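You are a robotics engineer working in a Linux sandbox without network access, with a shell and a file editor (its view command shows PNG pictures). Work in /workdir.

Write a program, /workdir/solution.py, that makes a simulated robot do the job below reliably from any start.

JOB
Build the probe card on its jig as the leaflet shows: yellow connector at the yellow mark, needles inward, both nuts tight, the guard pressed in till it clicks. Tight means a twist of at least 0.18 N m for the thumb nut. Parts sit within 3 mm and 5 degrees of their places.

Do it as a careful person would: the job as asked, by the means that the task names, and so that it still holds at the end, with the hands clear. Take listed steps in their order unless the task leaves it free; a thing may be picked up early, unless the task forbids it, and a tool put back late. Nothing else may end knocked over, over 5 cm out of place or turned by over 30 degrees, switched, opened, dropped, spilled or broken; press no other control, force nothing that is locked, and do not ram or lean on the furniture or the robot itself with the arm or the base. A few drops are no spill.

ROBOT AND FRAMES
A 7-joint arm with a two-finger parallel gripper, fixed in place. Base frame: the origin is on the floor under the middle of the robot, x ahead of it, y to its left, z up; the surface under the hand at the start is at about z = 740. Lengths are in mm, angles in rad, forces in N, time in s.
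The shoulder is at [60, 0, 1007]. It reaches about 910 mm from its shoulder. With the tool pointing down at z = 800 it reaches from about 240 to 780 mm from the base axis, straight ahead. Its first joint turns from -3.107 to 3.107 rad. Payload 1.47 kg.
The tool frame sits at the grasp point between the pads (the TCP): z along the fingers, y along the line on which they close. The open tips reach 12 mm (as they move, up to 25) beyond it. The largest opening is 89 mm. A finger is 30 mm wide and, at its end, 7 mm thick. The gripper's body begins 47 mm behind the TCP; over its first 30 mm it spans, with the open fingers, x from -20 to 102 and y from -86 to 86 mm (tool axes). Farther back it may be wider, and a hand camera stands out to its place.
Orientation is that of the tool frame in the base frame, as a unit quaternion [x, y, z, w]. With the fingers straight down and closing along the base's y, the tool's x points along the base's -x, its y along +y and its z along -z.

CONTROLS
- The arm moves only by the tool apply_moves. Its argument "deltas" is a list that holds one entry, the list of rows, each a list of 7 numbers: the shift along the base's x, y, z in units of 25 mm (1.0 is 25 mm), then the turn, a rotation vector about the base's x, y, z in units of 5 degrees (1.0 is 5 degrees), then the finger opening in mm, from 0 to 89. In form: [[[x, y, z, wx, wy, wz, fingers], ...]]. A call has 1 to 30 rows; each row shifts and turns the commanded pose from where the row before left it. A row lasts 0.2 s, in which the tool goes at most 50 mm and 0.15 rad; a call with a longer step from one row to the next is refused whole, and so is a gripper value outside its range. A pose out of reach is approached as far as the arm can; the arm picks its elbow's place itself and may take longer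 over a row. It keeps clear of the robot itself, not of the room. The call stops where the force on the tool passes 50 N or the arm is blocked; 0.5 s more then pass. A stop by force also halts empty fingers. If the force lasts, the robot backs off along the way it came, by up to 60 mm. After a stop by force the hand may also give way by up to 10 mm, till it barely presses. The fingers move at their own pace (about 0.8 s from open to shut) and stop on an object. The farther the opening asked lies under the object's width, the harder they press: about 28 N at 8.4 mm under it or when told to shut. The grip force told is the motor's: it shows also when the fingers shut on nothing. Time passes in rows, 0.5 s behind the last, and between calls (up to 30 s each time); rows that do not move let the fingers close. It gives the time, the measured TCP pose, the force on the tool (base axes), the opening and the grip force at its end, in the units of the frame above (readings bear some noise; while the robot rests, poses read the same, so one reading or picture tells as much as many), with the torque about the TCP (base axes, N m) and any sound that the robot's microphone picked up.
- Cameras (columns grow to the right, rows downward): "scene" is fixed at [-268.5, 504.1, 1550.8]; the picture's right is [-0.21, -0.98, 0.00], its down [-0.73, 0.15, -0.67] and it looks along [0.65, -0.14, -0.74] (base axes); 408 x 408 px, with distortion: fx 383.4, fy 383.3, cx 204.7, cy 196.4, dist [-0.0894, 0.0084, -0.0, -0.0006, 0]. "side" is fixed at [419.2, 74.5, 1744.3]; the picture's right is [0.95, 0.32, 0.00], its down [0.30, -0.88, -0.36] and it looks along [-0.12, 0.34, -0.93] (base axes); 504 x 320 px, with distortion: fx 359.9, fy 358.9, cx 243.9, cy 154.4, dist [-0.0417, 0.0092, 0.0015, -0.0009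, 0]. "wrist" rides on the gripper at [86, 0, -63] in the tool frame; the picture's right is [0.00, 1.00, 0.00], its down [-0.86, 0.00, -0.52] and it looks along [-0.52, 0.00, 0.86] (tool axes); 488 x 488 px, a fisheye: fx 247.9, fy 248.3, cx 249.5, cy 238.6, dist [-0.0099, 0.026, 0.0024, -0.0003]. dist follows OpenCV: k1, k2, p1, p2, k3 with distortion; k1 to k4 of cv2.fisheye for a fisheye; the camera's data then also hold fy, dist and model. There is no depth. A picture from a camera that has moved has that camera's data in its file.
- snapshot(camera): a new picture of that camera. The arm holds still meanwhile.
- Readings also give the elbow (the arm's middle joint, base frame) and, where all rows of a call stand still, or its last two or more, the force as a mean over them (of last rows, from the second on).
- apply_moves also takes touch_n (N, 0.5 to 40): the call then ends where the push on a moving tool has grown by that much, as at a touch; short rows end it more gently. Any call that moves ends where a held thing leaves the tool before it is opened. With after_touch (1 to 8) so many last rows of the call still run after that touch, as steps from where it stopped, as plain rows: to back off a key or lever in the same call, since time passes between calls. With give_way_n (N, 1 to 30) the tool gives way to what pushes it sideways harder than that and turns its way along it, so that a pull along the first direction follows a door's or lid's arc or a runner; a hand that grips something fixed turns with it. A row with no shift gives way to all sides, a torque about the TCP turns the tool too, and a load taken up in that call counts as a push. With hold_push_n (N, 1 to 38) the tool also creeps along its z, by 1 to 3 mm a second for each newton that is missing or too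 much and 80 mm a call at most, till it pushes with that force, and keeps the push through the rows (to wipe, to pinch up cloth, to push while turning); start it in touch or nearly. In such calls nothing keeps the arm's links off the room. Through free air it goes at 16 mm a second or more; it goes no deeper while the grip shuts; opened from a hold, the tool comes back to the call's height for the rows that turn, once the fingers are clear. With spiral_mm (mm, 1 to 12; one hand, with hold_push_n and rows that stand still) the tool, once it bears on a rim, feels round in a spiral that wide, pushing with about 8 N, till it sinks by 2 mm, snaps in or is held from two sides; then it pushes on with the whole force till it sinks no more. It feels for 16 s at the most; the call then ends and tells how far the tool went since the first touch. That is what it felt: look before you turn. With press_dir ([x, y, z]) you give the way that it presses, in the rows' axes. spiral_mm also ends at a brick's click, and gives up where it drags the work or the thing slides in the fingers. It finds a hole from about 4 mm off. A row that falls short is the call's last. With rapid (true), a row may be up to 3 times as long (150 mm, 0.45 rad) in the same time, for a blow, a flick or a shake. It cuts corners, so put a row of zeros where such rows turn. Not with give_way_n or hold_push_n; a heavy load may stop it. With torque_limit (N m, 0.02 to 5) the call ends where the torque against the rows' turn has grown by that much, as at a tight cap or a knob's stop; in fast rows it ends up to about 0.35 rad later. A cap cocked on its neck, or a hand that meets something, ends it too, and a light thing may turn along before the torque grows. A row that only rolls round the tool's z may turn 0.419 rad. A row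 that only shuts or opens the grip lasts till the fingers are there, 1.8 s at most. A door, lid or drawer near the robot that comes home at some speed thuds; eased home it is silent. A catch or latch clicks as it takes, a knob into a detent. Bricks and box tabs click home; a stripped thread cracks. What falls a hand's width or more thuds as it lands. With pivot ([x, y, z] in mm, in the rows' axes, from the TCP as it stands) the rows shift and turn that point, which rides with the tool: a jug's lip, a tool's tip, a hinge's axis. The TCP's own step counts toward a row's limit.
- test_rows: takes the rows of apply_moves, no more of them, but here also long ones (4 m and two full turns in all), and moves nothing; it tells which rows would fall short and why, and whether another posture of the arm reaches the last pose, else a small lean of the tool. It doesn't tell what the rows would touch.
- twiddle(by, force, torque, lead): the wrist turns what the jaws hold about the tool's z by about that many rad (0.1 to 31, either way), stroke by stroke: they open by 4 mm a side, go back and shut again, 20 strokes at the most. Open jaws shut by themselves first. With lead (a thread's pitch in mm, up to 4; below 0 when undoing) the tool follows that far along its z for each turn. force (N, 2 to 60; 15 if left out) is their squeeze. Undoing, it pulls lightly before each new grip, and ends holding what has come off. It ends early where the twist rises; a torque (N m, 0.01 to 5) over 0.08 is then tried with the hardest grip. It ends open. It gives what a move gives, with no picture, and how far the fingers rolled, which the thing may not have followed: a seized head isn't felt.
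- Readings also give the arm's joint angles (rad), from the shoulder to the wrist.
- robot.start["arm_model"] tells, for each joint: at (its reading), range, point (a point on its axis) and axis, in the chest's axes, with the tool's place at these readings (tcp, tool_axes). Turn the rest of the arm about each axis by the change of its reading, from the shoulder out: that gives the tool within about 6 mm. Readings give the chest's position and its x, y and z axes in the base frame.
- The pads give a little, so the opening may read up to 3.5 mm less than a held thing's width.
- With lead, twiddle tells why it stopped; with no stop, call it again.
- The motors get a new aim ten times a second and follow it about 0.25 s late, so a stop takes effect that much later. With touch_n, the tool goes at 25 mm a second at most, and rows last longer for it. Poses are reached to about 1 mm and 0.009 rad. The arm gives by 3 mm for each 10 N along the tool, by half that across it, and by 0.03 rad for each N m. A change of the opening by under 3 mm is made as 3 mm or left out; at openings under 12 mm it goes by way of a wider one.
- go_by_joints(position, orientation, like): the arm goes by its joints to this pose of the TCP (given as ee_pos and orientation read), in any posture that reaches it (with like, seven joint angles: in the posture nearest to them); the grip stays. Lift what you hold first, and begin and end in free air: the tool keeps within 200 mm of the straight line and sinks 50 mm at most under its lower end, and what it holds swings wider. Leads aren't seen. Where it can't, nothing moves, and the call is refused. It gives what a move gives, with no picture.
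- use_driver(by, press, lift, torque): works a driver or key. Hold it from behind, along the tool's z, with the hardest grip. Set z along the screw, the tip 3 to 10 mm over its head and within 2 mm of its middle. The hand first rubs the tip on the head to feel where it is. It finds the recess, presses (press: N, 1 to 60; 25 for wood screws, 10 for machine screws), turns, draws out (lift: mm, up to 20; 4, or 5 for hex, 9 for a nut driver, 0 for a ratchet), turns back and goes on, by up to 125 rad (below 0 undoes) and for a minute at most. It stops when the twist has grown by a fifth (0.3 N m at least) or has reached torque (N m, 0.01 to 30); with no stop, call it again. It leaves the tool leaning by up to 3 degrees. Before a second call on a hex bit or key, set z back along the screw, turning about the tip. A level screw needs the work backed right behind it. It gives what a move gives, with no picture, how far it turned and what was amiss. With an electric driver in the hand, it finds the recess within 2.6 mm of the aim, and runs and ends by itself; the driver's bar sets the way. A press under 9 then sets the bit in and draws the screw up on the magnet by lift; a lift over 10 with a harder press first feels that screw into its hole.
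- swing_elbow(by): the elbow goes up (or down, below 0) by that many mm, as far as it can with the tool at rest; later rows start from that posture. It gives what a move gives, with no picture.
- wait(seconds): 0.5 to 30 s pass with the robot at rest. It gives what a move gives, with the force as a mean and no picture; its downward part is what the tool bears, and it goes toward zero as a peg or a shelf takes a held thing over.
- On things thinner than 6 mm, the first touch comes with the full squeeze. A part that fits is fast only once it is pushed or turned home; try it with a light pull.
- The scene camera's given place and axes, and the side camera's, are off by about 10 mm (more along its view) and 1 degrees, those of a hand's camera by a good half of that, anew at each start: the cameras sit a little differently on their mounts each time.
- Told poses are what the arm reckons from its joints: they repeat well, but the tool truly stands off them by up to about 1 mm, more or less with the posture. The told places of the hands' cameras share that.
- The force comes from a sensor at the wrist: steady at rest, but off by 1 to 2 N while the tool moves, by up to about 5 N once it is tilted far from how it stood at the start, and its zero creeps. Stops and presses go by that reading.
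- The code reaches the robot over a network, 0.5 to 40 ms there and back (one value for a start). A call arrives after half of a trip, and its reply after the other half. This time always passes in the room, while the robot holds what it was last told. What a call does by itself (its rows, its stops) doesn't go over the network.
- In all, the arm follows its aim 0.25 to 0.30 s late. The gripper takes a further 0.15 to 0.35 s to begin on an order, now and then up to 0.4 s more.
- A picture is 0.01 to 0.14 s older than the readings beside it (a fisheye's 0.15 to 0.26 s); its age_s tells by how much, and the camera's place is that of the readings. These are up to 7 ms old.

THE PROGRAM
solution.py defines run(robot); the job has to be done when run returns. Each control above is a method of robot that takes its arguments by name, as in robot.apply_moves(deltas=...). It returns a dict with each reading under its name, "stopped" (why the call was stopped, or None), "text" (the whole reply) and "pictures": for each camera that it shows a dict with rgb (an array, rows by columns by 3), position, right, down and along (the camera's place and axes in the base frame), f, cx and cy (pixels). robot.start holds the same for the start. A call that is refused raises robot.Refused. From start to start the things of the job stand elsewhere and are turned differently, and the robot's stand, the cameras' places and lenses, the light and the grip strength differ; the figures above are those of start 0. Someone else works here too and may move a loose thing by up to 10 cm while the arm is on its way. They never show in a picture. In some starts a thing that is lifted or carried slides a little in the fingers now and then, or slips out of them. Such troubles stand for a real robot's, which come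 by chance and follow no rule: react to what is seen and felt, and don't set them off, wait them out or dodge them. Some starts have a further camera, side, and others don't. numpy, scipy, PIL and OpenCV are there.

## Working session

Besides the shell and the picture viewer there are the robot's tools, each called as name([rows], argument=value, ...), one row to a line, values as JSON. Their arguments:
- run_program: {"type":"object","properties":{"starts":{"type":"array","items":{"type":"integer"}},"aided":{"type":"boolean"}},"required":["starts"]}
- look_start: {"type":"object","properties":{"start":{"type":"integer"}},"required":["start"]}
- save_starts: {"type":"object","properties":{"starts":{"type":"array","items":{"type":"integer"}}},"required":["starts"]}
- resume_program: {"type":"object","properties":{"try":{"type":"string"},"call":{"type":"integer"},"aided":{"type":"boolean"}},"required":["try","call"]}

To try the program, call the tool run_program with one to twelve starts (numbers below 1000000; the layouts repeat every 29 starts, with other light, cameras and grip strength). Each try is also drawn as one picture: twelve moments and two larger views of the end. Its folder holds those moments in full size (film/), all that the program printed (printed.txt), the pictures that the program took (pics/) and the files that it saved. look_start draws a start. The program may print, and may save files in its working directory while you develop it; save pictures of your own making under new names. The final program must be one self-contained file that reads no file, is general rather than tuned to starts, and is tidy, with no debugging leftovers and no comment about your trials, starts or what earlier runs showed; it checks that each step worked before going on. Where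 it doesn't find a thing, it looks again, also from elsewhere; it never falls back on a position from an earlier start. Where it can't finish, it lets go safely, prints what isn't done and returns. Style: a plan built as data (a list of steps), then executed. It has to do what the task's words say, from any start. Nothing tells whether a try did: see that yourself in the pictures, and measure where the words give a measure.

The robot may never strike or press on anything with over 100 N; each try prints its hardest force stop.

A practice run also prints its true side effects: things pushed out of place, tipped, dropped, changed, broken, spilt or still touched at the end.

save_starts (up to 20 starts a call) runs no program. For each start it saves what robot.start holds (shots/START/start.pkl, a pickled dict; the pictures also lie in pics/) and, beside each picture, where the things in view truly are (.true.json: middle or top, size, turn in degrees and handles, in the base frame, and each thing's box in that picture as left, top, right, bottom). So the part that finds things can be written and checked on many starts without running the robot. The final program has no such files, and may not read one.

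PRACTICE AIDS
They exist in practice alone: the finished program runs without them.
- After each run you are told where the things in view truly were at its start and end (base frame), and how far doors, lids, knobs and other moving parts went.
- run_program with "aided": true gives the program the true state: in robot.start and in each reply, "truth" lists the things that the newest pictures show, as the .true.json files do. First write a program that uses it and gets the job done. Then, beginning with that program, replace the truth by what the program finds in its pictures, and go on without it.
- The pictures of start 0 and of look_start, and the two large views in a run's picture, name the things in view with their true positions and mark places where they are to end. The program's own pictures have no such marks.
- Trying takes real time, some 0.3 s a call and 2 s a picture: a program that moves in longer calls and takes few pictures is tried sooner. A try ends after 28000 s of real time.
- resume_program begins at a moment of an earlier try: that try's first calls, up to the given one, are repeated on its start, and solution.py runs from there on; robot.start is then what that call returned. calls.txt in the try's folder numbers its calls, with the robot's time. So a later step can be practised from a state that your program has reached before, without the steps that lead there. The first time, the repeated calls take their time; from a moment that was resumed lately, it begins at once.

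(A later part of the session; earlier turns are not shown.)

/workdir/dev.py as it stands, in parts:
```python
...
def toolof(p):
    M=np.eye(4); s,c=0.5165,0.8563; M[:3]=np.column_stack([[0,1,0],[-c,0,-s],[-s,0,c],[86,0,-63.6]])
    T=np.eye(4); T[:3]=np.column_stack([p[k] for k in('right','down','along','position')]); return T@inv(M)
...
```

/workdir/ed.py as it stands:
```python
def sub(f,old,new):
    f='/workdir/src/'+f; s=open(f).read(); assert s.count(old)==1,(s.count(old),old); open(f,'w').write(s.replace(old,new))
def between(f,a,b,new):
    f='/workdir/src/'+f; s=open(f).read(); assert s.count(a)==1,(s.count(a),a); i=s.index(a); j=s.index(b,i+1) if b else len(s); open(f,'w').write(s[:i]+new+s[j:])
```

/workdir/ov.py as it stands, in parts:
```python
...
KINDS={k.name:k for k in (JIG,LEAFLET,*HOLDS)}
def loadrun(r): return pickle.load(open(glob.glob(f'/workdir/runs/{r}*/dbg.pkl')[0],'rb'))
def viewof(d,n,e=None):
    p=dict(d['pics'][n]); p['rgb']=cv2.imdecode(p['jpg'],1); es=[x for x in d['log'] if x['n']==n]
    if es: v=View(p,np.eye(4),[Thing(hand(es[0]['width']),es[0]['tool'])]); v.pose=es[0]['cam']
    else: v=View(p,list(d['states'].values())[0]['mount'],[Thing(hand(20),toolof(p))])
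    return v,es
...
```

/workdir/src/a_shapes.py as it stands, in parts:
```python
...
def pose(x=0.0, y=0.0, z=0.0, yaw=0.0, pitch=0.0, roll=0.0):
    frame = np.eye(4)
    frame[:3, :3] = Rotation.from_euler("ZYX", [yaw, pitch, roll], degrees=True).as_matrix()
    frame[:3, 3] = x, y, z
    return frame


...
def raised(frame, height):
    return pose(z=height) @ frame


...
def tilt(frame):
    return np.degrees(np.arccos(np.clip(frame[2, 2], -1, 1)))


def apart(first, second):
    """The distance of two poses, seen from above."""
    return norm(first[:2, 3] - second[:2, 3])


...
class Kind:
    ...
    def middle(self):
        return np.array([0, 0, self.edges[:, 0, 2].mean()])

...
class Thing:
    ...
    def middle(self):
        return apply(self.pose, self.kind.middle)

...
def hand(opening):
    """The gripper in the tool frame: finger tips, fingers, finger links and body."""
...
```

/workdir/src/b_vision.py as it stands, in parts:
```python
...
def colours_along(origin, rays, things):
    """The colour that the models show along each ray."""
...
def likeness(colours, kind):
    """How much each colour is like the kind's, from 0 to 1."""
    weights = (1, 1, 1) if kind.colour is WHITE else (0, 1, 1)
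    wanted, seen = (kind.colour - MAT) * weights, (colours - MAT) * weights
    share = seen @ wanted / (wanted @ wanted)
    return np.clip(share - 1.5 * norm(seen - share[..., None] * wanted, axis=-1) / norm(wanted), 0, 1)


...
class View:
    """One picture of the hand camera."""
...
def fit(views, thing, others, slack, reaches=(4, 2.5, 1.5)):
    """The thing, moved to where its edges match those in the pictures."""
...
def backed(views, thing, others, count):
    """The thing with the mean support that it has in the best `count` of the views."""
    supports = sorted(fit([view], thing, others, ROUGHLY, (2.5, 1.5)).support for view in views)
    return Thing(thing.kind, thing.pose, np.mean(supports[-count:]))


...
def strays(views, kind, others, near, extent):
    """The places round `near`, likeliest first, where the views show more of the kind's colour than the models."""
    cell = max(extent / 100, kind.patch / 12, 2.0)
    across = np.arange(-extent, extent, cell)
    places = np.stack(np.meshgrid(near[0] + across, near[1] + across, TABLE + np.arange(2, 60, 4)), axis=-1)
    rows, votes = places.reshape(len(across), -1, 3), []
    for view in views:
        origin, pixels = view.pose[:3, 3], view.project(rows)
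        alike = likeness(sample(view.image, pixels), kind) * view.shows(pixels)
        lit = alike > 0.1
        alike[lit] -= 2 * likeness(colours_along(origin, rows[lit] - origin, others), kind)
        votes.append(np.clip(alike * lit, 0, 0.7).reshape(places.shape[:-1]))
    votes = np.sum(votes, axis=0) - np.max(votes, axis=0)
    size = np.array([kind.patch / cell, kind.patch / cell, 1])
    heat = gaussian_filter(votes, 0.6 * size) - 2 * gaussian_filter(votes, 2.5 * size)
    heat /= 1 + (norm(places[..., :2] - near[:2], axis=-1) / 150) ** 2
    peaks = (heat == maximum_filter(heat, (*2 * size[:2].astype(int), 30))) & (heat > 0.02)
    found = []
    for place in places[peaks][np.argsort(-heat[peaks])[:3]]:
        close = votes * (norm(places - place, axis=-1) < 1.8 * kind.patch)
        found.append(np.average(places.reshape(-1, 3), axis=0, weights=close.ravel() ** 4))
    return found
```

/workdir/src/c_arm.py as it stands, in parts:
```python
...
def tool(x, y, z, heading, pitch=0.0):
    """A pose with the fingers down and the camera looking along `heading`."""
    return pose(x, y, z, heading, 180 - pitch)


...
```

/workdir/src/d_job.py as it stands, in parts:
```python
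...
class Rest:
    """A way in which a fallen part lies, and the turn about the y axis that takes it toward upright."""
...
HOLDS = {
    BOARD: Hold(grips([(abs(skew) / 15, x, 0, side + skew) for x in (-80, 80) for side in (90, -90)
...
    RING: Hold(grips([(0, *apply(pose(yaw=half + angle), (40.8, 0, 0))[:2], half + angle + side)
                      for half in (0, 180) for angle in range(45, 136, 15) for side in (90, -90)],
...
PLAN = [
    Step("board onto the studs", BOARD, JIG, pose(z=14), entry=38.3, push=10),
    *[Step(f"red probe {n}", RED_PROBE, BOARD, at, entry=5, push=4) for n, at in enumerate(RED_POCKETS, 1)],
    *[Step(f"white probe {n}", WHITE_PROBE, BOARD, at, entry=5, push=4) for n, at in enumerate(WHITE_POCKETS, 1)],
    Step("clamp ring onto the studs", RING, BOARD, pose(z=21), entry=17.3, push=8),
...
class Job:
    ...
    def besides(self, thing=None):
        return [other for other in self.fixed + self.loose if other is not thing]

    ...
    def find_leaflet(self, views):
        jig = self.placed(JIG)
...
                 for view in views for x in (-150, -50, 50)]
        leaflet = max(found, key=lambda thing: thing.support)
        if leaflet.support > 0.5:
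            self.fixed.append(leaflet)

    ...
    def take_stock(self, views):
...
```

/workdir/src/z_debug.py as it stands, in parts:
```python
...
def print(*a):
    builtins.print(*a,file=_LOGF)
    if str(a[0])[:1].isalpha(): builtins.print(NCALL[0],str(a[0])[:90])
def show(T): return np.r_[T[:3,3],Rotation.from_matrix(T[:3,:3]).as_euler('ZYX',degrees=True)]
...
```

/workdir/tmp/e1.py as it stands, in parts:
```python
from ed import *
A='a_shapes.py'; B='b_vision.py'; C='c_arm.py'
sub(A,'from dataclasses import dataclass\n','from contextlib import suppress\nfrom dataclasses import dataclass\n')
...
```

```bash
ALL_ROUND = [(0, 0, 0, heading) for heading in range(0, 360, 15)]
PROBE_HOLD = Hold(grips([(0, 0, 0, 0), (0, 0, 0, 180)], 7.5, (0, -6, 6, -12, 12)), 10, SNUG, (
    Rest(pose(roll=90), 18, (0, 3)),
    Rest(pose(roll=-90), 18, (0, 3)),
    Rest(pose(roll=180), 10, (0, 0)),
    Rest(pose(yaw=180, pitch=90), 10, (-6.5, -3))))
HOLDS = {
    BOARD: Hold(grips([(abs(skew) / 15, x, 0, side + skew) for x in (-80, 80) for side in (90, -90)
                       for skew in range(-45, 46, 15)], 5, (0, -6, -12, -18, -24, 6, 12)), 14.5, LOOSE),
    RING: Hold(grips([(0, *apply(pose(yaw=half + angle), (40.8, 0, 0))[:2], half + angle + side)
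                      for half in (0, 180) for angle in range(45, 136, 15) for side in (90, -90)],
                     1.5, (0, -6, -12, -18, -24, 6, 12)), 22.5, LOOSE),
    GUARD: Hold(grips(ALL_ROUND, 14, (0,)), 17, SNUG, (
        Rest(pose(pitch=-153), 74, (0, -6)),
        Rest(pose(pitch=180), 74, (0, -6)))),
    NUT: Hold(grips(ALL_ROUND, 5.5, (0,)), 25.5, SNUG, (
        Rest(pose(pitch=180), 25.5, (-8.5, 9), take=-65, leave=25),
        Rest(pose(pitch=90), 25.5, (-3, 2.5), take=-65, leave=25),
        Rest(pose(pitch=-90), 25.5, (-4, -5)),
        Rest(pose(pitch=-43), 25.5, (-5, -3), take=10, leave=-33))),
    RED_PROBE: PROBE_HOLD,
    WHITE_PROBE: PROBE_HOLD,
}


@dataclass(eq=False)
class Step:
    title: str
    kind: Kind
    base: Kind          # the part in whose frame the seat is given
    seat: np.ndarray
    entry: float        # the height over the seat at which the part meets its guides
    push: float         # the most that is needed to slide it down them
    finish: str = "let_go"
    stop: float = 0.0   # the height over the seat at which it stops before it is finished


PLAN = [
    Step("board onto the studs", BOARD, JIG, pose(z=14), entry=38.3, push=10),
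    *[Step(f"red probe {n}", RED_PROBE, BOARD, at, entry=5, push=4) for n, at in enumerate(RED_POCKETS, 1)],
    *[Step(f"white probe {n}", WHITE_PROBE, BOARD, at, entry=5, push=4) for n, at in enumerate(WHITE_POCKETS, 1)],
    Step("clamp ring onto the studs", RING, BOARD, pose(z=21), entry=17.3, push=8),
    *[Step(f"thumb nut {n}", NUT, BOARD, at @ pose(z=29.2), entry=9.1, push=6, finish="tighten", stop=6.1)
      for n, at in enumerate(STUDS, 1)],
    Step("guard into the ring", GUARD, RING, pose(z=2.3), entry=6.5, push=5, finish="press", stop=0.9),
]
ATTEMPTS = 7


# ---------------------------------------------------------------- doing it

class Job:
    def __init__(self, robot):
        self.robot, self.arm = robot, Arm(robot)
        self.fixed = []         # the jig, the leaflet and the parts fitted so far
        self.loose = []         # the parts that are known to lie ready
        self.unseen = []        # the parts that have to be looked for, each where it was last
        self.held = None        # the part in the fingers, posed in the tool frame
        self.taken_at = None    # the tool pose in which it was picked up
        self.spots = []         # places on the mat

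    def placed(self, kind):
        return next(thing for thing in self.fixed if thing.kind is kind)

    def seat_of(self, step):
        return self.placed(step.base).pose @ step.seat

    def besides(self, thing=None):
        return [other for other in self.fixed + self.loose if other is not thing]

    def obstacles(self, thing=None):
        return np.concatenate([other.points for other in self.besides(thing)])

    def carried(self):
        return Thing(self.held.kind, self.arm.pose @ self.held.pose)

    def over_jig(self, x, y, height, angle):
        return twisted(apply(self.placed(JIG).pose, (x, y, height)), angle)

    # ------------------------------------------------------------ finding things

    def likely_jigs(self):
        """Yields what looks like the jig from where the arm stands, then from places round it."""
        view = View(self.robot.start["pictures"]["wrist"], self.arm.mount, [Thing(hand(89), self.arm.pose)])
        first = azimuth(self.arm.pose)
        for swing in (0, -35, 35, -70, 70, -15, 15, None):
            for place in view.patches(JIG, 14):
                jig = search(view, JIG, pose(*place[:2], TABLE), (), NEAR_TABLE)
                x, y, z = jig.pose[:3, 3]
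                if jig.support > 0.8 and abs(z - TABLE) < 25 and norm((x, y) - SHOULDER[:2]) < 780:
                    yield Thing(JIG, pose(x, y, TABLE, bearing(jig.pose[:, 0])))
            if swing is not None:
                with suppress(self.robot.Refused):
                    self.arm.unfold(twisted(SHOULDER + apply(pose(yaw=first + swing), (480, 0, 0)), 100))
                self.arm.move(opening=20, rest=4)
                view = self.arm.look()

    def calibrate(self):
        """Finds the hand camera's true mount and the jig's exact place from views all round the jig."""
        jig, views, sightings = self.placed(JIG), [], []
        rough, marks = jig.pose, JIG.edges[::20, 0]
        self.arm.unfold(self.over_jig(0, -60, 220, 135))
        for x, y, height, angle in ((0, -60, 220, 135), (30, -10, 110, 135), (25, -10, 150, 45),
                                    (-25, -25, 110, -45), (-30, -10, 150, -135)):
            self.arm.travel(self.over_jig(x, y, height, angle), opening=20)
            views.append(self.arm.look())
            seen = search(views[-1], JIG, jig.pose, (), NEAR_TABLE, turns=(-3, 0, 3))
            if seen.support < 0.75:
                if not sightings or len(views) - len(sightings) > 1:
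                    raise Setback("the jig does not show where it was expected")
                continue
            shown = views[-1].shows(views[-1].project(apply(seen.pose, marks)))
            sightings.append((views[-1], marks[shown], views[-1].project(apply(seen.pose, marks[shown]))))

            def misfit(change):
                return np.concatenate([
                    view.project(apply(rough @ nudge(change[6:]), points), view.told @ nudge(change)) - pixels
                    for view, points, pixels in sightings]).ravel() / 2

            change = solve(misfit, np.zeros(12), (8, 8, 8, 0.7, 0.7, 0.7, 30, 30, 0.01, 0.03, 0.03, 5), 50)
            self.arm.mount, jig.pose = nudge(change), rough @ nudge(change[6:])
        for view in views:
            view.pose = view.told @ self.arm.mount
        return views

    def find_jig(self):
        for jig in self.likely_jigs():
            self.fixed = [jig]
            try:
                return self.calibrate()
            except (Setback, self.robot.Refused):
                self.arm.move(at_least(self.arm.aim, TABLE + 220))
        raise Setback("the jig was not found")

    def find_leaflet(self, views):
        jig = self.placed(JIG)
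        found = [search(view, LEAFLET, jig.pose @ pose(x, 190), [jig], (40, 0.2, 0.7, 10), range(-24, 25, 4))
                 for view in views for x in (-150, -50, 50)]
        leaflet = max(found, key=lambda thing: thing.support)
        if leaflet.support > 0.5:
            self.fixed.append(leaflet)

    def survey(self, angles):
        """Looks over the mat from three places, with the camera turned each of the given ways."""
        views = []
        for angle, way in zip(angles, (1, -1)):
            for x in (210, 0, -210):
                self.arm.travel(self.over_jig(way * x, -70, 180, angle), opening=20)
                views.append(self.arm.look())
        return views

    def take_stock(self, views):
        """Lists the parts that stand on the mat, the large ones first; each has to show in two of the views."""
        jig = self.placed(JIG)
        for kind in HOLDS:
            needed = sum(step.kind is kind for step in PLAN)
            known, found, chosen = self.besides(), [], []
            hints = [(view, place) for view in views for place in view.patches(kind, needed + 3)]
            for view, place in sorted(hints, key=lambda hint: norm(hint[0].pose[:3, 3] - hint[1])):
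                good = [thing for thing in found if thing.support > 0.75]
                if len(good) >= needed or hidden(place, view.pose[:3, 3], known + good):
                    continue
                thing = search(view, kind, pose(*place[:2], TABLE), known)
                if thing.support > 0.5 and not hidden(thing.middle, thing.middle + (0, 0, 300), known):
                    found.append(backed(views, thing, known, 2))
            for thing in sorted(found, key=lambda thing: -thing.support):
                beside = np.abs(apply(inv(jig.pose), thing.middle)[0]) < 370
                if thing.support > 0.5 and beside and all(apart(thing.pose, other.pose) > 25 for other in chosen):
                    chosen.append(thing)
            self.loose += chosen[:needed]
            self.unseen += [Thing(kind, jig.pose @ pose(y=-100)) for _ in range(needed - len(chosen))]
        self.spots = [(first.middle + second.middle) / 2
                      for n, first in enumerate(self.loose) for second in self.loose[n:]]

    def examine(self, kind, place):
        """Finds out from three close views how a part lies at the place."""
        others, points, views = self.besides(), self.obstacles(), []
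        above = np.r_[place[:2], max(TRAVEL, place[2] + 75)]
        for angle in (110, 0, -110):
            frames = [twisted(above, angle + swing) for swing in (0, 25, -25, 50, -50)]
            self.arm.travel(min(frames, key=lambda frame: round(self.strain(frame, 20, points), 0)), opening=20)
            views.append(self.arm.look())
        place = (strays(views, kind, others, place, 2 * kind.patch + 10) or [place])[0]
        found = []
        for lying in (pose(), *(rest.pose for rest in HOLDS[kind].rests)):
            start = Thing(kind, pose(*place) @ lying @ pose(*-kind.middle))
            for view in views:
                seen = search(view, kind, raised(start.pose, max(0, -start.elevation)), others)
                found.append(backed(views, fit(views, seen, others, ANY_WAY, (8, 5, 3, 2)), others, 3))
        return max(found, key=lambda thing: thing.support + 0.04 * (tilt(thing.pose) < 10))

    # ------------------------------------------------------------ picking up

    def strain(self, frame, opening, points):
        """The cost of a tool pose: near the arm's limits, or with the hand near other things."""
        reach = max(stretch(frame), stretch(at_least(frame, TRAVEL)))
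        if reach > FULL_STRETCH or abs(twist(frame)) > (172 if tilt(frame) > 135 else 30):
            return np.inf
        local = apply(inv(frame), points[norm(points - frame[:3, 3], axis=1) < 220])
        room = [solid.distance(apply(inv(solid.frame), local)).min(initial=99)
                for solid in (*hand(opening).solids[:-1], CAMERA_HOUSING)]
        crowding = max(0, 3 - min(room[:-1])) + max(0, 20 - room[-1]) / 5 + max(0, 4 - room[-1])
        return max(0, reach - FULL_STRETCH + 8) / 4 + (abs(twist(frame)) / 150) ** 8 + crowding

    def choose_grip(self, thing, seat):
        """The cheapest way to take the thing to the seat: cost, grip and the turn of the seat."""
        hold, points, options = HOLDS[thing.kind], self.obstacles(thing), []
        for cost, grip in hold.grips:
            cost += self.strain(thing.pose @ grip, hold.width + SPARE, points)
            if cost < np.inf:
                options += [(cost + self.strain(turned @ grip, hold.width + SPARE, points), grip, inv(seat) @ turned)
                            for turned in thing.kind.alike(seat, 30)]
        return min(options, key=lambda option: option[0], default=(np.inf, None, None))

    def grasp(self, thing, goal, width):
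        """Comes down over the loose thing and shuts the fingers on it."""
        arm = self.arm
        arm.move(raised(goal, 22))
        if arm.move(goal, step=5, touch_n=5) and arm.pose[2, 3] > goal[2, 3] + 2.5:
            raise Setback(f"the fingers met something over the {thing.kind.name}")
        self.loose.remove(thing)
        found = arm.grip(0)
        self.held, self.taken_at = Thing(thing.kind, inv(arm.pose) @ thing.pose), arm.pose
        if abs(found - width) > 3.5:
            self.let_go(width)
            raise Setback(f"the fingers closed to {found:.0f} mm on the {thing.kind.name}")

    def pick(self, step):
        """Takes a loose part for the step after a close look at it. Returns the turn of its seat."""
        arm, hold = self.arm, HOLDS[step.kind]
        plans = [(*self.choose_grip(thing, self.seat_of(step)), thing)
                 for thing in self.loose if thing.kind is step.kind and tilt(thing.pose) < 20]
        if not plans:
            raise Setback(f"no {step.kind.name} lies ready")
        cost, grip, turn, thing = min(plans, key=lambda plan: plan[0] - 10 * plan[3].support - plan[3].elevation)
        for _ in range(3):
            if cost == np.inf:
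                raise Setback(f"the {step.kind.name} cannot be reached")
            arm.travel(at_least(raised(thing.pose @ grip, 35), TRAVEL - 10), opening=hold.width + SPARE)
            seen = search(arm.look(), step.kind, thing.pose, self.fixed)
            if seen.support < CONFIRMED:
                self.loose.remove(thing)
                self.unseen.append(thing)
                raise Setback(f"the {step.kind.name} is not where it was seen")
            before, thing.pose = thing.pose, step.kind.turned_like(seen.pose, thing.pose)
            change = difference(before, thing.pose)
            if norm(change[:3]) < 8 and norm(change[3:]) < 12:
                break
            cost, grip, turn = self.choose_grip(thing, self.seat_of(step))
        self.grasp(thing, thing.pose @ grip, hold.width)
        return turn

    # ------------------------------------------------------------ putting in

    def carry(self, goal):
        """Takes the held part to the goal, as low as the things beneath allow. A large one is turned in the open."""
        arm, stops = self.arm, [self.arm.aim, goal]
        if self.held.kind.radius > 60 and abs(twist(goal) - twist(arm.aim)) > 20:
            x = np.clip(apply(inv(self.placed(JIG).pose), arm.pose[:3, 3])[0], -80, 80)
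            stops[1:1] = [self.over_jig(x, -110, 50, twist(frame)) for frame in stops]
        frames = [frame for pair in zip(stops, stops[1:]) for frame in route(*pair, 17)]

        def cells(points):
            return tuple(np.clip(points[:, :2] // 5 + 200, 0, 399).astype(int).T)

        relief, points = np.full((400, 400), TABLE + 18), self.obstacles()
        np.maximum.at(relief, cells(points), points[:, 2])
        relief = maximum_filter(relief, 5) + 10 + 0.1 * self.held.kind.radius
        load = np.r_[self.held.points, hand(arm.reply["width"]).edges[:, 0], CAMERA_HOUSING.edges(5)[:, 0]]
        needs = [frame[2, 3] + np.max(relief[cells(apply(frame, load))] - apply(frame, load)[:, 2])
                 for frame in frames]
        frames = [raised(frame, min(max(needs[:n + 2]), max(needs[max(n - 1, 0):])) - frame[2, 3])
                  for n, frame in enumerate(frames)]
        arm.follow(frames[0], *frames, frames[-1], goal, step=18)

    def seat_in(self, view, step, part):
        """Where the view shows the step's seat."""
        base = self.placed(step.base)
        seen = fit([view], base, [part, *self.besides(base)], IN_PLACE)
        return (seen if seen.support > 0.5 else base).pose @ step.seat

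    def sight(self, step):
        """Measures, in one picture, the seat and the part in the fingers, which may have slid down."""
        view, part = self.arm.look(), self.carried()
        fits = [fit([view], Thing(part.kind, raised(part.pose, -slide)), self.besides(), HOLDS[part.kind].slack,
                    (7, 4, 2.5, 1.5)) for slide in (0, 4, 8)]
        part = max(fits, key=lambda thing: thing.support + 0.05 * (thing is fits[0]))
        if part.support < 0.2 or not self.arm.holding:
            raise Setback(f"the {step.kind.name} does not show in the fingers")
        self.held.pose = inv(self.arm.pose) @ part.pose
        return self.seat_in(view, step, part)

    @staticmethod
    def sits(part, seat, above=0.0):
        error = difference(part.kind.turned_like(seat, part.pose), part.pose)
        return norm(error[:2]) < 2.2 and error[2] < above + 1.5 and norm(error[3:]) < 4

    def insert(self, step, turn):
        """Lines the held part up over its seat and lowers it in, feeling round for the way if it bears on a rim."""
        arm = self.arm
        if self.sits(self.carried(), self.seat_of(step), step.stop):
            return
        self.carry(raised(self.seat_of(step) @ turn @ inv(self.held.pose), step.entry + 7))
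        for _ in range(6):
            goal = self.sight(step) @ turn @ inv(self.held.pose)
            error, hover = difference(arm.pose, goal), raised(goal, step.entry + 5)
            if norm(error[:2]) > 2.5 or norm(error[3:]) > 1.5:
                arm.move(at_least(arm.aim, hover[2, 3]), hover, step=6, rest=3)
                continue
            arm.move(raised(goal, step.entry + 2.5), step=6)
            arm.move(raised(goal, -3), step=2, touch_n=step.push)
            arm.move(rest=2)
            if arm.pose[2, 3] > goal[2, 3] + step.stop + 0.8:
                arm.move(rest=3, hold_push_n=8, spiral_mm=2.5)
            if arm.pose[2, 3] < goal[2, 3] + step.stop + 2.2:
                return
            arm.move(at_least(arm.aim, hover[2, 3]), step=6, rest=3)
        raise Setback(f"the {step.kind.name} does not go into its place")

    def let_go(self, width=0.0):
        self.unseen.append(self.carried())
        self.held = None
        if self.arm.reply["finger_force"] > 5:
            self.arm.grip(max(width, self.arm.reply["width"]) + SPARE)

    def tighten(self):
        """Turns the held nut till the twist rises to well over what counts as tight."""
        for torque in (0.26,) * 6 + (0.21,) * 3:
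            reply = self.arm.note(self.robot.twiddle(by=30, force=15, torque=torque, lead=1.0))
            self.arm.opening = reply["width"]
            if "torque asked for" in (reply["stopped"] or ""):
                return self.let_go()
        raise Setback("the thumb nut does not get tight")

    def press(self):
        """Pushes the held part down, harder each time, till it is heard to click."""
        for push in (15, 22, 30, 36):
            self.arm.move(raised(self.arm.aim, -push), step=2, touch_n=push)
            self.arm.move(rest=2)
            if "snap" in self.arm.heard or "click" in self.arm.heard:
                return self.let_go()
        raise Setback(f"the {self.held.kind.name} does not click")

    def check(self, step):
        """Backs off and makes sure that the part just let go of sits in its place."""
        self.arm.travel(at_least(self.arm.aim, TRAVEL + (40 if step.kind.radius > 60 else 0)))
        view, part = self.arm.look(), self.unseen[-1]
        seat = self.seat_in(view, step, part)
        seen = fit([view], Thing(step.kind, step.kind.turned_like(seat, part.pose)), self.besides(), IN_PLACE)
        if seen.support < 0.5 or not self.sits(seen, seat):
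            seen = self.examine(step.kind, part.middle)
            if seen.support < 0.5 or not self.sits(seen, self.seat_of(step)):
                raise Setback(f"the {step.kind.name} is not seen in its place")
        self.unseen.remove(part)
        self.fixed.append(seen)

    # ------------------------------------------------------------ putting things right

    def set_down(self, goal):
        """Carries the held part toward the goal, lowers it till it bears and lets go of it."""
        with suppress(Setback):
            if self.arm.holding:
                self.carry(raised(goal, 10))
        if self.arm.holding:
            self.arm.move(raised(self.arm.aim, -80), step=3, touch_n=3)
        self.let_go()

    def withdraw(self, height):
        """Puts a part that is still in the fingers back where it was taken, and lifts the hand."""
        if self.held:
            self.set_down(self.taken_at)
        self.arm.travel(at_least(self.arm.aim, height))

    def turn_over(self, thing):
        """Sets a fallen part down in the open, turned toward upright if the hand has room to take it so."""
        points, options = self.obstacles(thing), []
        for rest in HOLDS[thing.kind].rests:
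            for frame in thing.kind.alike(thing.pose, 5):
                frame = frame @ inv(rest.pose)
                level = pose(*thing.middle, bearing(frame[:, 0]))
                ways = [(5, tool(0, 0, -2.5, heading), 0) for heading in (0, 180)]
                if tilt(frame) < 8 and thing.elevation < 2.5:
                    turning = tool(rest.tips[0], 0, rest.tips[1], 0, rest.take)
                    ways.append((0, raised(turning, -thing.elevation), rest.leave))
                for cost, tips, leave in ways if tilt(frame) < 60 else ():
                    goal = level @ tips @ pose(z=-finger_length(rest.width))
                    cost += tilt(frame) + self.strain(goal, rest.width + SPARE, points)
                    options.append((cost, goal, rest.width, leave))
        cost, goal, width, leave = min(options, key=lambda option: option[0], default=(np.inf, None, 0, 0))
        if cost == np.inf:
            raise Setback(f"the fallen {thing.kind.name} cannot be taken")
        self.arm.travel(at_least(raised(goal, 35), TRAVEL), opening=width + SPARE)
        self.grasp(thing, goal, width)

        def resting(spot, pitch):
            frame = twisted(spot, 0) @ pose(pitch=-pitch)
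            frame = pose(*spot - apply(frame, self.held.middle)) @ frame
            return raised(frame, -Thing(thing.kind, frame @ self.held.pose).elevation)

        def drawback(spot):
            room = norm(points[:, :2] - spot[:2], axis=1).min() - thing.kind.radius
            strains = [self.strain(resting(spot, pitch), width + SPARE, points) for pitch in (leave, 25, -65)]
            return max(0, 35 - room) + 2 * strains[0] + sum(strains[1:]) + norm(spot - thing.middle) / 300

        self.set_down(resting(min(self.spots, key=drawback), leave))

    def retrieve(self, missing, views):
        """Looks for an unseen part and stands it up if it has fallen over."""
        kind = missing.kind
        for place in strays(views, kind, self.besides(), missing.middle, 400):
            for _ in range(5):
                thing = self.examine(kind, place)
                if thing.support < 0.55 or any(norm(thing.middle - other.middle) < 8
                                               for other in self.besides() if other.kind is kind):
                    break
                self.unseen.remove(missing)
                self.loose.append(thing)
                if tilt(thing.pose) < 20:
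                    return
                self.turn_over(thing)
                missing = self.unseen[-1]
                place = missing.middle

    def recover(self, attempt):
        """Empties the hand, looks over the mat afresh and retrieves the parts that do not lie ready."""
        self.withdraw(TRAVEL)
        views = self.survey(((60, -60), (100, -20), (20, -100))[attempt % 3])
        for thing in list(self.loose):
            if tilt(thing.pose) > 20 or backed(views, thing, self.besides(thing), 2).support < 0.45:
                self.loose.remove(thing)
                self.unseen.append(thing)
        for missing in list(self.unseen):
            self.retrieve(missing, views)

    # ------------------------------------------------------------ the whole

    def prepare(self):
        views = self.find_jig()
        self.find_leaflet(views[:1] + views[-1:])
        self.take_stock(self.survey((-60, 60)) + views)

    def do(self, step):
        self.arm.heard = ""
        for attempt in range(ATTEMPTS):
            try:
                if attempt:
                    self.recover(attempt)
                self.insert(step, self.pick(step))
                getattr(self, step.finish)()
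                return self.check(step)
            except (Setback, self.robot.Refused) as setback:
                print(f"{step.title}: {setback}")
        raise Setback(f"given up after {ATTEMPTS} attempts")


def run(robot):
    job, to_do = Job(robot), list(PLAN)
    try:
        job.prepare()
        while to_do:
            job.do(to_do[0])
            to_do.pop(0)
    except (Setback, robot.Refused) as setback:
        print(f"Stopped: {setback}. Not done: {', '.join(step.title for step in to_do)}.")
    with suppress(Setback, robot.Refused):
        job.withdraw(TABLE + 200)
E
cat > tmp/e2.py <<'E'
from ed import *
Z='z_debug.py'
between(Z,'def _wrap(name):','_init=View','''def _wrap(name):
    f=globals()[name]
    def g(view,a,*r,**k):
        QUIET[0]+=1
        try: out=f(view,a,*r,**k)
        finally: QUIET[0]-=1
        if not QUIET[0]:
            if name=='fit': view=view[0]
            before=a.pose if name=='fit' else r[0]
            print(f'    {name} pic{view.n} {out.kind.name} sup {out.support:.2f} at {show(out.pose)} d {show(inv(before)@out.pose)}',versus(out))
            others=r[0] if name=='fit' else r[1]
            LOG.append(dict(n=view.n,how=name,kind=out.kind.name,before=before,after=out.pose,support=out.support,cam=view.pose,tool=view.cover[0].pose,width=view.width,others=[(o.kind.name,o.pose) for o in others]))
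        return out
    globals()[name]=g
_wrap('fit'); _wrap('search')
_backed=backed
def backed(*a):
    QUIET[0]+=1
    try: return _backed(*a)
    finally: QUIET[0]-=1
_strays=strays
def strays(views,kind,others,near,extent):
    t=time.time(); o=_strays(views,kind,others,near,extent); print(f'  strays {kind.name} near {near} {time.time()-t:.1f}s',*o)
    LOG.append(dict(n=-1,how='strays',views=[(v.n,v.pose,v.cover[0].pose,v.width) for v in views],kind=kind.name,near=near,extent=extent,others=[(o.kind.name,o.pose) for o in others])); return o
''')
sub(Z,"_quiet('find_jig',lambda s,o:show(s.fixed[0].pose))\n","_quiet('examine',lambda s,o:(o.kind.name,round(o.support,2),show(o.pose),'tilt',round(tilt(o.pose)),'elev',round(o.elevation,1),versus(o)))\n_quiet('find_jig',lambda s,o:show(s.fixed[0].pose))\n")
sub(Z,"o[1] is not None and show(o[1]),o[2]))","o[1] is not None and show(o[1])))")
sub(Z,"    o=_cal(s); print(","    print('  rough jig',show(s.fixed[0].pose)); QUIET[0]-=1\n    try: o=_cal(s)\n    finally: QUIET[0]+=1\n    print(")
sub(Z,"loose=[(t.kind.name,t.pose,t.support) for t in s.loose])","loose=[(t.kind.name,t.pose,t.support) for t in s.loose],unseen=[(t.kind.name,t.pose,t.support) for t in s.unseen],spots=s.spots)")
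sub(Z,"s.arm.aim=st['aim']; s.arm.opening=st['opening']","s.arm.aim=st['aim'] if apart(st['aim'],s.arm.pose)<3 else s.arm.pose; s.arm.opening=st['opening']; s.spots=st['spots']; s.unseen=[Thing(KINDS[n],p,u) for n,p,u in st.get('unseen',[])]")
E
PYTHONPATH=. python3 tmp/e2.py
cat > build.py <<'E'
# build.py [clean | RUN CALL] [extra.py]   (state of the last step begun at or before CALL)
import glob,sys,pickle
a=sys.argv[1:]; extra=[x for x in a if x.endswith('.py')]; a=[x for x in a if x not in extra]
s=''.join(open(f).read() for f in sorted(glob.glob('/workdir/src/[a-y]_*.py')))
if a!=['clean']:
    s+=''.join('\n'+open(x).read() for x in extra)+open('/workdir/src/z_debug.py').read()
    if a:
        d=pickle.load(open((glob.glob(f'/workdir/runs/{a[0]}/dbg.pkl')+glob.glob(f'/workdir/runs/{a[0]}*/dbg.pkl'))[0],'rb'))['states']; st=dict(d[max(k for k in d if k<=int(a[1]))],call=int(a[1]))
        if 'spots' not in st:
            L=[p[:3,3] for _,p,_ in d[min(d)]['loose']]; st['spots']=[(p+q)/2 for i,p in enumerate(L) for q in L[i:]]
        s=s.replace('RESUME=None','RESUME='+repr(pickle.dumps(st)))
open('/workdir/solution.py','w').write(s)
E
sed -i 's/_s.rest=0/_s.stop=0/' tmp/nonut.py
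python3 build.py && python3 -c "
import ast;ast.parse(open('solution.py').read())
from dev import *
for k in HOLDS: print(k.name,k.middle,k.radius)
for p in (25,-65): print(show(twisted(np.array([500,0,800.]),0)@pose(pitch=-p)),show(tool(500,0,800,180,p)), twist(tool(500,0,800,180,p)),tilt(tool(500,0,800,180,p)),stretch(tool(560,0,770,180,p)))
"; cat v2.py | head -20
```

```text
board [0.   0.   5.45] 118.78138649543446
clamp ring [0.   0.   5.56] 91.6624241442479
guard [0.   0.   8.48] 37.0
thumb nut [0.   0.   9.26] 12.800000000000002
red probe [0.   0.   9.42] 33.40506163059251
white probe [0.   0.   9.42] 33.40506163059251
[500.   0. 800.   0.  25. 180.] [500.   0. 800.  -0.  25. 180.] 0.0 155.00000000000003 535.8434617344356
[500.   0. 800.   0. -65. 180.] [500.   0. 800.  -0. -65. 180.] 0.0 114.99999999999997 314.780609196238
from dev import *
N={'probe board':BOARD,'red probe':RED_PROBE,'white probe':WHITE_PROBE,'clamp ring':RING,'thumb nut':NUT,'needle guard':GUARD}
def truepose(t):
    k=N[t['name']]; P=pose(*t['centre'][:2],TABLE,t['yaw'])
    return P@pose(y=-7) if k is BOARD else P@pose(x=11.5) if 'probe' in k.name else P
if __name__=='__main__':
  for i in map(int,sys.argv[1:]):
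    s=pickle.load(open(f'shots/{i}/start.pkl','rb')); p=s['pictures']['wrist']
    v=View(p,np.eye(4),[Thing(hand(89),toolof(p))]); t0=time.time()
    for n,(x,y,_) in enumerate(v.patches(JIG,12)):
        b=search(v,JIG,pose(x,y,TABLE),[],ANY_WAY)
        if b.support>.8: break
    else: print(i,'no jig'); continue
    flat=pose(*b.pose[:2,3],TABLE,show(b.pose)[3]); v=View(p,inv(v.told)@flat@inv(b.pose)@v.told,v.cover); jig=Thing(JIG,flat)
    print(i,'jig seed',n,end=' ')
    for name,k in N.items():
        T=[truepose(t) for t in true_things(i) if t['name']==name]; c=[search(v,k,pose(x,y,TABLE),[jig]) for x,y,_ in v.patches(k,len(T)+5)]
        out=[]
        for P in T:
            m=[t for t in c if apart(t.pose,P)<25]; vis=len(v.outline(Thing(k,P),[jig])[0])/max(1,len(View.outline(v,Thing(k,jig.pose@pose(y=-120)),[])[0]))
```

```bash
cd /workdir && cat > tmp/e3.py <<'E'
from ed import *
D='d_job.py'
sub(D,'(-8.5, 9), take','(-8.5, 9.7), take')
sub(D,'(-3, 2.5), take','(-3.5, 2.5), take')
sub(D,'Rest(pose(pitch=-153), 74, (0, -6))','Rest(pose(pitch=-153), 74, (0, -7.5))')
sub(D,'Rest(pose(pitch=180), 74, (0, -6))','Rest(pose(pitch=180), 74, (0, -7.5))')
sub(D,'tool(0, 0, -2.5, heading)','tool(0, 0, min(rest.tips[1], -2.5), heading)')
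E
PYTHONPATH=. python3 tmp/e3.py
cat > off.py <<'E'
from ov import *
def things_of(L): return [Thing(KINDS[n],p,u) for n,p,u in L]
def plainview(d,n,mount,width=20):
    p=dict(d['pics'][n]); p['rgb']=cv2.imdecode(p['jpg'],1); return View(p,mount,[Thing(hand(width),toolof(p))])
def fakejob(st):
    j=Job.__new__(Job); j.fixed=things_of(st['fixed']); j.loose=things_of(st['loose']); j.unseen=[]; return j
def truths(d,n):
    T=d['truth'].get(n); return (T['things'] if isinstance(T,dict) else T) or []
E
cat > tmp/o1.py <<'E'
from off import *
for r in sys.argv[1:]:
    d=loadrun(r+'/..'*0)
    if not d['states']: continue
    c=min(d['states']); st=d['states'][c]; ns=sorted(n for n in d['pics'] if 0<n<=c)[-11:]
    V=[plainview(d,n,st['mount']) for n in ns]; j=fakejob(st); old=j.loose; oldl=j.fixed[1:]; j.fixed=j.fixed[:1]; j.loose=[]
    t=time.time(); j.find_leaflet([V[0],V[4]]); t1=time.time(); j.take_stock(V[5:]+V[:5])
    print(r,'leaflet',[(round(l.support,2),show(inv(j.fixed[0].pose)@l.pose)[[0,1,3]]) for l in j.fixed[1:]+oldl],f'{t1-t:.1f}s {time.time()-t1:.1f}s',len(j.loose),[u.kind.name for u in j.unseen],'min sup',round(min(t.support for t in j.loose),2),'maxd',round(max(min(apart(t.pose,o.pose) for o in old) for t in j.loose),1),flush=True)
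E
PYTHONPATH=. python3 tmp/o1.py 017_start4 017_start5 017_start6 017_start7 017_start9 017_start10 017_start11 017_start12 017_start13 017_start15 016_start2 016_start3
```

```text
Traceback (most recent call last):
  File "/workdir/tmp/o1.py", line 1, in <module>
    from off import *
  File "/workdir/off.py", line 1, in <module>
    from ov import *
  File "/workdir/ov.py", line 2, in <module>
    from dev import *
  File "/workdir/dev.py", line 2, in <module>
    exec(''.join(open(f).read() for f in sorted(glob.glob('/workdir/src/[a-y]_*.py'))))
    ~~~~^^^^^^^^^^^^^^^^^^^^^^^^^^^^^^^^^^^^^^^^^^^^^^^^^^^^^^^^^^^^^^^^^^^^^^^^^^^^^^^
  File "<string>", line 11, in <module>
ModuleNotFoundError: No module named 'cv2'
```

```bash
cd /workdir && cat > tmp/o2.py <<'E'
# first sights, offline: z error against the truth
from off import *
res={}
for r in ['017_start%d'%i for i in (4,5,6,7,9,10,11,12,13,15)]:
    d=loadrun(r); L=d['log']; prev=None
    for i,e in enumerate(L):
        if e['how']=='search' and e['kind']!='jig': prev=e['kind']; continue
        if e['how']=='fit' and e['kind']==prev:
            prev=None; k=KINDS[e['kind']]; v,_=viewof(d,e['n']); oth=[Thing(KINDS[n],p) for n,p in e['others']]
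            fits=[fit([v],Thing(k,raised(e['before'],-s)),oth,HOLDS[k].slack,(7,4,2.5,1.5)) for s in (0,4,8)]
            b=max(fits,key=lambda t:t.support+.05*(t is fits[0]))
            key={'board':'board','clamp ring':'ring','thumb nut':'nut','guard':'guard'}.get(k.name,k.name)
            T=[t for t in truths(d,e['n']) if key in t['name']]
            if not T: continue
            t=min(T,key=lambda t:norm(np.array(t['centre'])-b.middle)); 
            if norm(np.array(t['centre'])-b.middle)>25: continue
            tz=np.mean(t['foot_top_z'])-{'board':10.5,'ring':4.4,'nut':7.5,'guard':13}.get(key,9)
            slide=e['before'][2,3]-tz; err=b.pose[2,3]-tz; res.setdefault(k.name,[]).append(err)
            if abs(slide)>1.5 or abs(err)>1.6: print(r,e['n'],k.name,f'slide {slide:.1f} err {err:.1f} tilt {t["tilt"]} {tilt(b.pose):.1f}',np.array([f.support for f in fits]),np.array([f.pose[2,3]-tz for f in fits]))
for k,v in res.items(): print(k,len(v),np.mean(v).round(2),np.std(v).round(2))
E
PYTHONPATH=. python3 tmp/o2.py
```

```text
Traceback (most recent call last):
  File "/workdir/tmp/o2.py", line 2, in <module>
    from off import *
  File "/workdir/off.py", line 1, in <module>
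    from ov import *
  File "/workdir/ov.py", line 2, in <module>
    from dev import *
  File "/workdir/dev.py", line 2, in <module>
    exec(''.join(open(f).read() for f in sorted(glob.glob('/workdir/src/[a-y]_*.py'))))
    ~~~~^^^^^^^^^^^^^^^^^^^^^^^^^^^^^^^^^^^^^^^^^^^^^^^^^^^^^^^^^^^^^^^^^^^^^^^^^^^^^^^
  File "<string>", line 11, in <module>
ModuleNotFoundError: No module named 'cv2'
```

```bash
cd /workdir && export PYTHONPATH=.:$PYTHONPATH; (python3 tmp/o2.py > tmp/o2.out 2>&1 &) ; python3 tmp/o1.py 017_start4 017_start5 017_start6 017_start7 017_start9 017_start10 017_start11 017_start12 017_start13 017_start15 016_start2 016_start3; cat tmp/o2.out
```

```text
017_start4 leaflet [(np.float64(0.9), array([-123.53,  214.84,    1.98])), (np.float64(0.9), array([-132.18,  214.56,    1.91]))] 0.7s 9.2s 13 [] min sup 0.9 maxd 0.0
017_start5 leaflet [(np.float64(0.94), array([-19.44, 208.33,  -7.54])), (np.float64(0.94), array([-19.56, 208.31,  -7.69]))] 0.6s 8.1s 13 [] min sup 0.81 maxd 0.0
017_start6 leaflet [(np.float64(0.94), array([ 89.44, 193.3 ,   0.53])), (np.float64(0.95), array([ 89.45, 193.29,   0.54]))] 0.7s 7.7s 13 [] min sup 0.83 maxd 0.0
017_start7 leaflet [(np.float64(0.91), array([-132.19,  213.76,   -0.94])), (np.float64(0.91), array([-132.01,  213.75,   -0.95]))] 0.7s 8.1s 13 [] min sup 0.78 maxd 0.0
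017_start9 leaflet [(np.float64(0.93), array([-108.44,  200.1 ,  -15.29])), (np.float64(0.86), array([-57.69, 185.42, -15.52]))] 0.7s 8.3s 13 [] min sup 0.77 maxd 0.0
017_start10 leaflet [(np.float64(0.94), array([ 87.24, 183.66,  -0.78])), (np.float64(0.94), array([ 87.26, 183.66,  -0.77]))] 0.6s 7.5s 13 [] min sup 0.82 maxd 0.0
017_start11 leaflet [(np.float64(0.92), array([ 61.39, 207.08,  12.6 ])), (np.float64(0.92), array([ 61.39, 207.01,  12.88]))] 0.6s 8.5s 13 [] min sup 0.83 maxd 0.0
017_start12 leaflet [(np.float64(0.94), array([-107.28,  188.28,   -8.95])), (np.float64(0.94), array([-107.3 ,  188.28,   -8.9 ]))] 0.6s 8.2s 13 [] min sup 0.8 maxd 0.0
017_start13 leaflet [(np.float64(0.94), array([-47.01, 203.27,   3.12])), (np.float64(0.94), array([-47.13, 203.28,   3.02]))] 0.5s 8.1s 13 [] min sup 0.85 maxd 0.0
017_start15 leaflet [(np.float64(0.94), array([ 12.68, 186.88,   0.67])), (np.float64(0.94), array([ 12.76, 186.89,   0.67]))] 0.6s 7.7s 13 [] min sup 0.84 maxd 0.0
016_start2 leaflet [(np.float64(0.94), array([ 82.63, 146.22,  -0.9 ])), (np.float64(0.94), array([ 82.6 , 146.22,  -0.91]))] 0.8s 6.4s 13 [] min sup 0.81 maxd 0.0
016_start3 leaflet [(np.float64(0.92), array([-123.68,  183.96,   -6.19])), (np.float64(0.91), array([-49.07, 177.18,  -6.3 ]))] 0.6s 8.8s 13 [] min sup 0.59 maxd 0.0
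017_start5 80 red probe slide 3.3 err 1.4 tilt 1 0.1 [0.66 0.68 0.7 ] [1.41 0.91 0.44]
017_start5 136 red probe slide 3.4 err 0.7 tilt 1 0.4 [0.67 0.71 0.75] [1.77 1.16 0.66]
017_start6 90 red probe slide 0.1 err -1.7 tilt 0 0.2 [0.63 0.58 0.2 ] [-1.7  -2.14 -6.7 ]
017_start6 171 white probe slide 0.5 err 1.9 tilt 0 0.2 [0.68 0.68 0.42] [ 1.91  1.64 -6.81]
017_start9 252 guard slide 7.6 err -0.1 tilt 3 0.4 [0.79 0.71 0.81] [-0.13 -0.61 -1.05]
017_start10 95 red probe slide -0.1 err -1.8 tilt 0 0.1 [0.93 0.92 0.72] [-1.76 -2.   -7.92]
017_start10 283 guard slide -0.3 err -1.6 tilt 0 0.2 [0.94 0.93 0.93] [-1.62 -1.76 -1.85]
017_start11 176 white probe slide -0.1 err 1.6 tilt 0 0.5 [0.66 0.34 0.32] [ 1.62 -4.62 -8.42]
017_start13 32 board slide 1.6 err 0.7 tilt 2 2.5 [0.91 0.92 0.92] [0.68 0.68 0.68]
017_start13 226 thumb nut slide 0.1 err -1.9 tilt 180 0.6 [0.49 0.54 0.2 ] [-1.92 -2.25 -9.22]
017_start13 280 thumb nut slide -0.2 err -1.6 tilt 180 0.2 [0.51 0.51 0.26] [-1.62 -1.84 -9.03]
017_start13 388 thumb nut slide -0.2 err -1.9 tilt 180 0.4 [0.49 0.54 0.25] [-1.93 -2.31 -9.49]
board 10 0.44 0.34
red probe 41 -0.27 0.72
white probe 42 0.24 0.73
clamp ring 10 0.03 0.51
thumb nut 22 0.1 0.98
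guard 8 -1.26 0.44
```

```bash
cd /workdir && export PYTHONPATH=.:$PYTHONPATH; cat > tmp/o3.py <<'E'
# re-surveys, offline
from off import *
for r in sys.argv[1:]:
    d=loadrun(r); used={e['n'] for e in d['log']}; c0=min(d['states']); ns=sorted(n for n in d['pics'] if n>c0 and n not in used); done=set()
    for g in [ns[i:i+6] for i in range(0,len(ns),6)]:
        c=max(k for k in d['states'] if k<g[0])
        if c in done or len(g)<6: continue
        done.add(c); st=d['states'][c]; j=fakejob(st); V=[plainview(d,n,st['mount']) for n in g]
        sup=[backed(V,t,j.besides(t),2).support for t in j.loose]; gone=[t for t,s in zip(j.loose,sup) if s<.45]
        j.loose=[t for t in j.loose if t not in gone]; print(r,g[0],PLAN[st['step']].title,'kept min',round(min([s for s in sup if s>=.45]+[9]),2),'gone',[round(s,2) for s in sup if s<.45])
        for t in gone:
            t0=time.time(); P=strays(V,t.kind,j.besides(),t.middle,400)
            key={'board':'board','clamp ring':'ring','thumb nut':'nut','guard':'guard'}.get(t.kind.name,t.kind.name)
            T={tuple(x['centre']):x for n in g for x in truths(d,n) if key in x['name'] and all(norm(np.array(x['centre'])-o.middle)>20 for o in j.besides() if o.kind is t.kind)}
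            print('   ',t.kind.name,f'{time.time()-t0:.1f}s',t.middle.round(),'->',[p.round().tolist() for p in P],'true',[(c,x['tilt']) for c,x in T.items()],flush=True)
E
python3 tmp/o3.py 017_start4 017_start5 017_start6 017_start7 017_start9 017_start10 017_start11 017_start12 017_start13 017_start15 016_start2 016_start3
```

```text
017_start4 164 white probe 2 kept min 0.85 gone []
017_start4 290 white probe 4 kept min 0.85 gone []
017_start5 118 red probe 3 kept min 0.54 gone []
017_start5 182 white probe 2 kept min 0.5 gone []
017_start7 241 clamp ring onto the studs kept min 0.85 gone []
017_start9 46 red probe 1 kept min 0.68 gone [np.float64(0.0)]
    red probe 1.0s [295. 513. 749.] -> [[347.0, 596.0, 753.0], [223.0, 485.0, 758.0], [182.0, 585.0, 757.0]] true [((358.0, 604.0, 749.0), 0)]
017_start9 277 guard into the ring kept min 9 gone [np.float64(0.0)]
    guard 1.4s [342. 437. 748.] -> [[nan, nan, nan]] true [((300.0, 487.0, 755.0), 151)]
017_start10 126 white probe 2 kept min 0.84 gone [np.float64(0.0)]
    white probe 1.3s [455. 222. 749.] -> [[nan, nan, nan], [nan, nan, nan], [nan, nan, nan]] true [((415.0, 299.0, 749.0), 0)]
017_start13 123 white probe 2 kept min 0.89 gone [np.float64(0.0)]
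    white probe 2.0s [488. 206. 749.] -> [[nan, nan, nan], [nan, nan, nan], [nan, nan, nan]] true [((514.0, 236.0, 749.0), 0)]
017_start13 196 thumb nut 1 kept min 0.9 gone [np.float64(0.0)]
    thumb nut 2.2s [275. 400. 749.] -> [[341.0, 387.0, 749.0], [439.0, 499.0, 769.0], [434.0, 589.0, 758.0]] true [((340.0, 384.0, 747.0), 180)]
017_start13 263 thumb nut 2 kept min 0.75 gone []
017_start15 175 white probe 4 kept min 0.89 gone [np.float64(0.09)]
    white probe 0.9s [630. 203. 749.] -> [[nan, nan, nan]] true [((559.0, 208.0, 749.0), 0)]
016_start3 26 board onto the studs kept min 0.56 gone [np.float64(0.14)]
    board 0.4s [374. 587. 746.] -> [] true [((373.0, 584.0, 751.0), 0), ((515.0, 429.0, 765.0), 0)]
016_start3 109 red probe 3 kept min 0.83 gone []
016_start3 136 red probe 4 kept min 0.83 gone []
```

```bash
cd /workdir && export PYTHONPATH=.:$PYTHONPATH; python3 - <<'E'
from ed import *
sub('b_vision.py','alike[lit] -= 2 * likeness(colours_along(origin, rows[lit] - origin, others), kind)','alike[lit] -= 2 * np.nan_to_num(likeness(colours_along(origin, rows[lit] - origin, others), kind), nan=1)')
E
sed -i 's/        done.add(c); st=/        done.add(c); st=/; s/j.loose=\[t for t in j.loose if t not in gone\]; print/gone=gone or ([Thing(PLAN[st["step"]].kind,j.fixed[0].pose)] if 0 else []); j.loose=[t for t in j.loose if t not in gone]; gone and print/; s/if c in done or len(g)<6/if len(g)<6 or sum(x==c for x in done)>1/; s/done=set()/done=[]/; s/done.add(c)/done.append(c)/' tmp/o3.py; python3 tmp/o3.py 017_start4 017_start5  017_start9 017_start10 017_start13 017_start15 016_start3
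```

```text
017_start4 183 white probe 2 kept min 0.83 gone [np.float64(0.0)]
    white probe 1.4s [558.  79. 749.] -> [[530.0, 280.0, 763.0], [496.0, 35.0, 745.0], [450.0, 79.0, 744.0]] true [((534.0, 269.0, 762.0), 90)]
017_start5 197 white probe 2 kept min 0.79 gone [np.float64(0.0)]
    white probe 1.6s [448. 156. 749.] -> [[439.0, 248.0, 756.0], [507.0, 126.0, 757.0], [389.0, 214.0, 760.0]] true [((432.0, 241.0, 749.0), 0)]
017_start9 46 red probe 1 kept min 0.68 gone [np.float64(0.0)]
    red probe 1.1s [295. 513. 749.] -> [[347.0, 596.0, 753.0], [223.0, 485.0, 758.0], [182.0, 585.0, 757.0]] true [((358.0, 604.0, 749.0), 0)]
017_start9 277 guard into the ring kept min 9 gone [np.float64(0.0)]
    guard 1.6s [342. 437. 748.] -> [[298.0, 489.0, 762.0], [332.0, 292.0, 757.0], [88.0, 758.0, 769.0]] true [((300.0, 487.0, 755.0), 151)]
017_start9 290 guard into the ring kept min 9 gone [np.float64(0.0)]
    guard 1.6s [342. 437. 748.] -> [[296.0, 491.0, 761.0], [289.0, 332.0, 763.0], [410.0, 241.0, 776.0]] true [((300.0, 487.0, 755.0), 151)]
017_start10 126 white probe 2 kept min 0.84 gone [np.float64(0.0)]
    white probe 1.5s [455. 222. 749.] -> [[428.0, 310.0, 754.0], [518.0, 251.0, 759.0], [513.0, 165.0, 760.0]] true [((415.0, 299.0, 749.0), 0)]
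017_start10 180 white probe 2 kept min 0.81 gone [np.float64(0.0)]
    white probe 1.2s [455. 222. 749.] -> [[426.0, 308.0, 754.0], [510.0, 163.0, 758.0], [526.0, 247.0, 757.0]] true [((415.0, 299.0, 749.0), 0)]
017_start13 123 white probe 2 kept min 0.89 gone [np.float64(0.0)]
    white probe 2.3s [488. 206. 749.] -> [[523.0, 243.0, 755.0], [567.0, 159.0, 743.0], [598.0, 190.0, 743.0]] true [((514.0, 236.0, 749.0), 0)]
017_start13 196 thumb nut 1 kept min 0.9 gone [np.float64(0.0)]
    thumb nut 2.6s [275. 400. 749.] -> [[341.0, 387.0, 749.0], [439.0, 499.0, 769.0], [434.0, 589.0, 758.0]] true [((340.0, 384.0, 747.0), 180)]
017_start15 175 white probe 4 kept min 0.89 gone [np.float64(0.09)]
    white probe 1.1s [630. 203. 749.] -> [[569.0, 215.0, 756.0]] true [((559.0, 208.0, 749.0), 0)]
016_start3 26 board onto the studs kept min 0.56 gone [np.float64(0.14)]
    board 0.5s [374. 587. 746.] -> [[377.0, 509.0, 756.0]] true [((373.0, 584.0, 751.0), 0), ((515.0, 429.0, 765.0), 0)]
```

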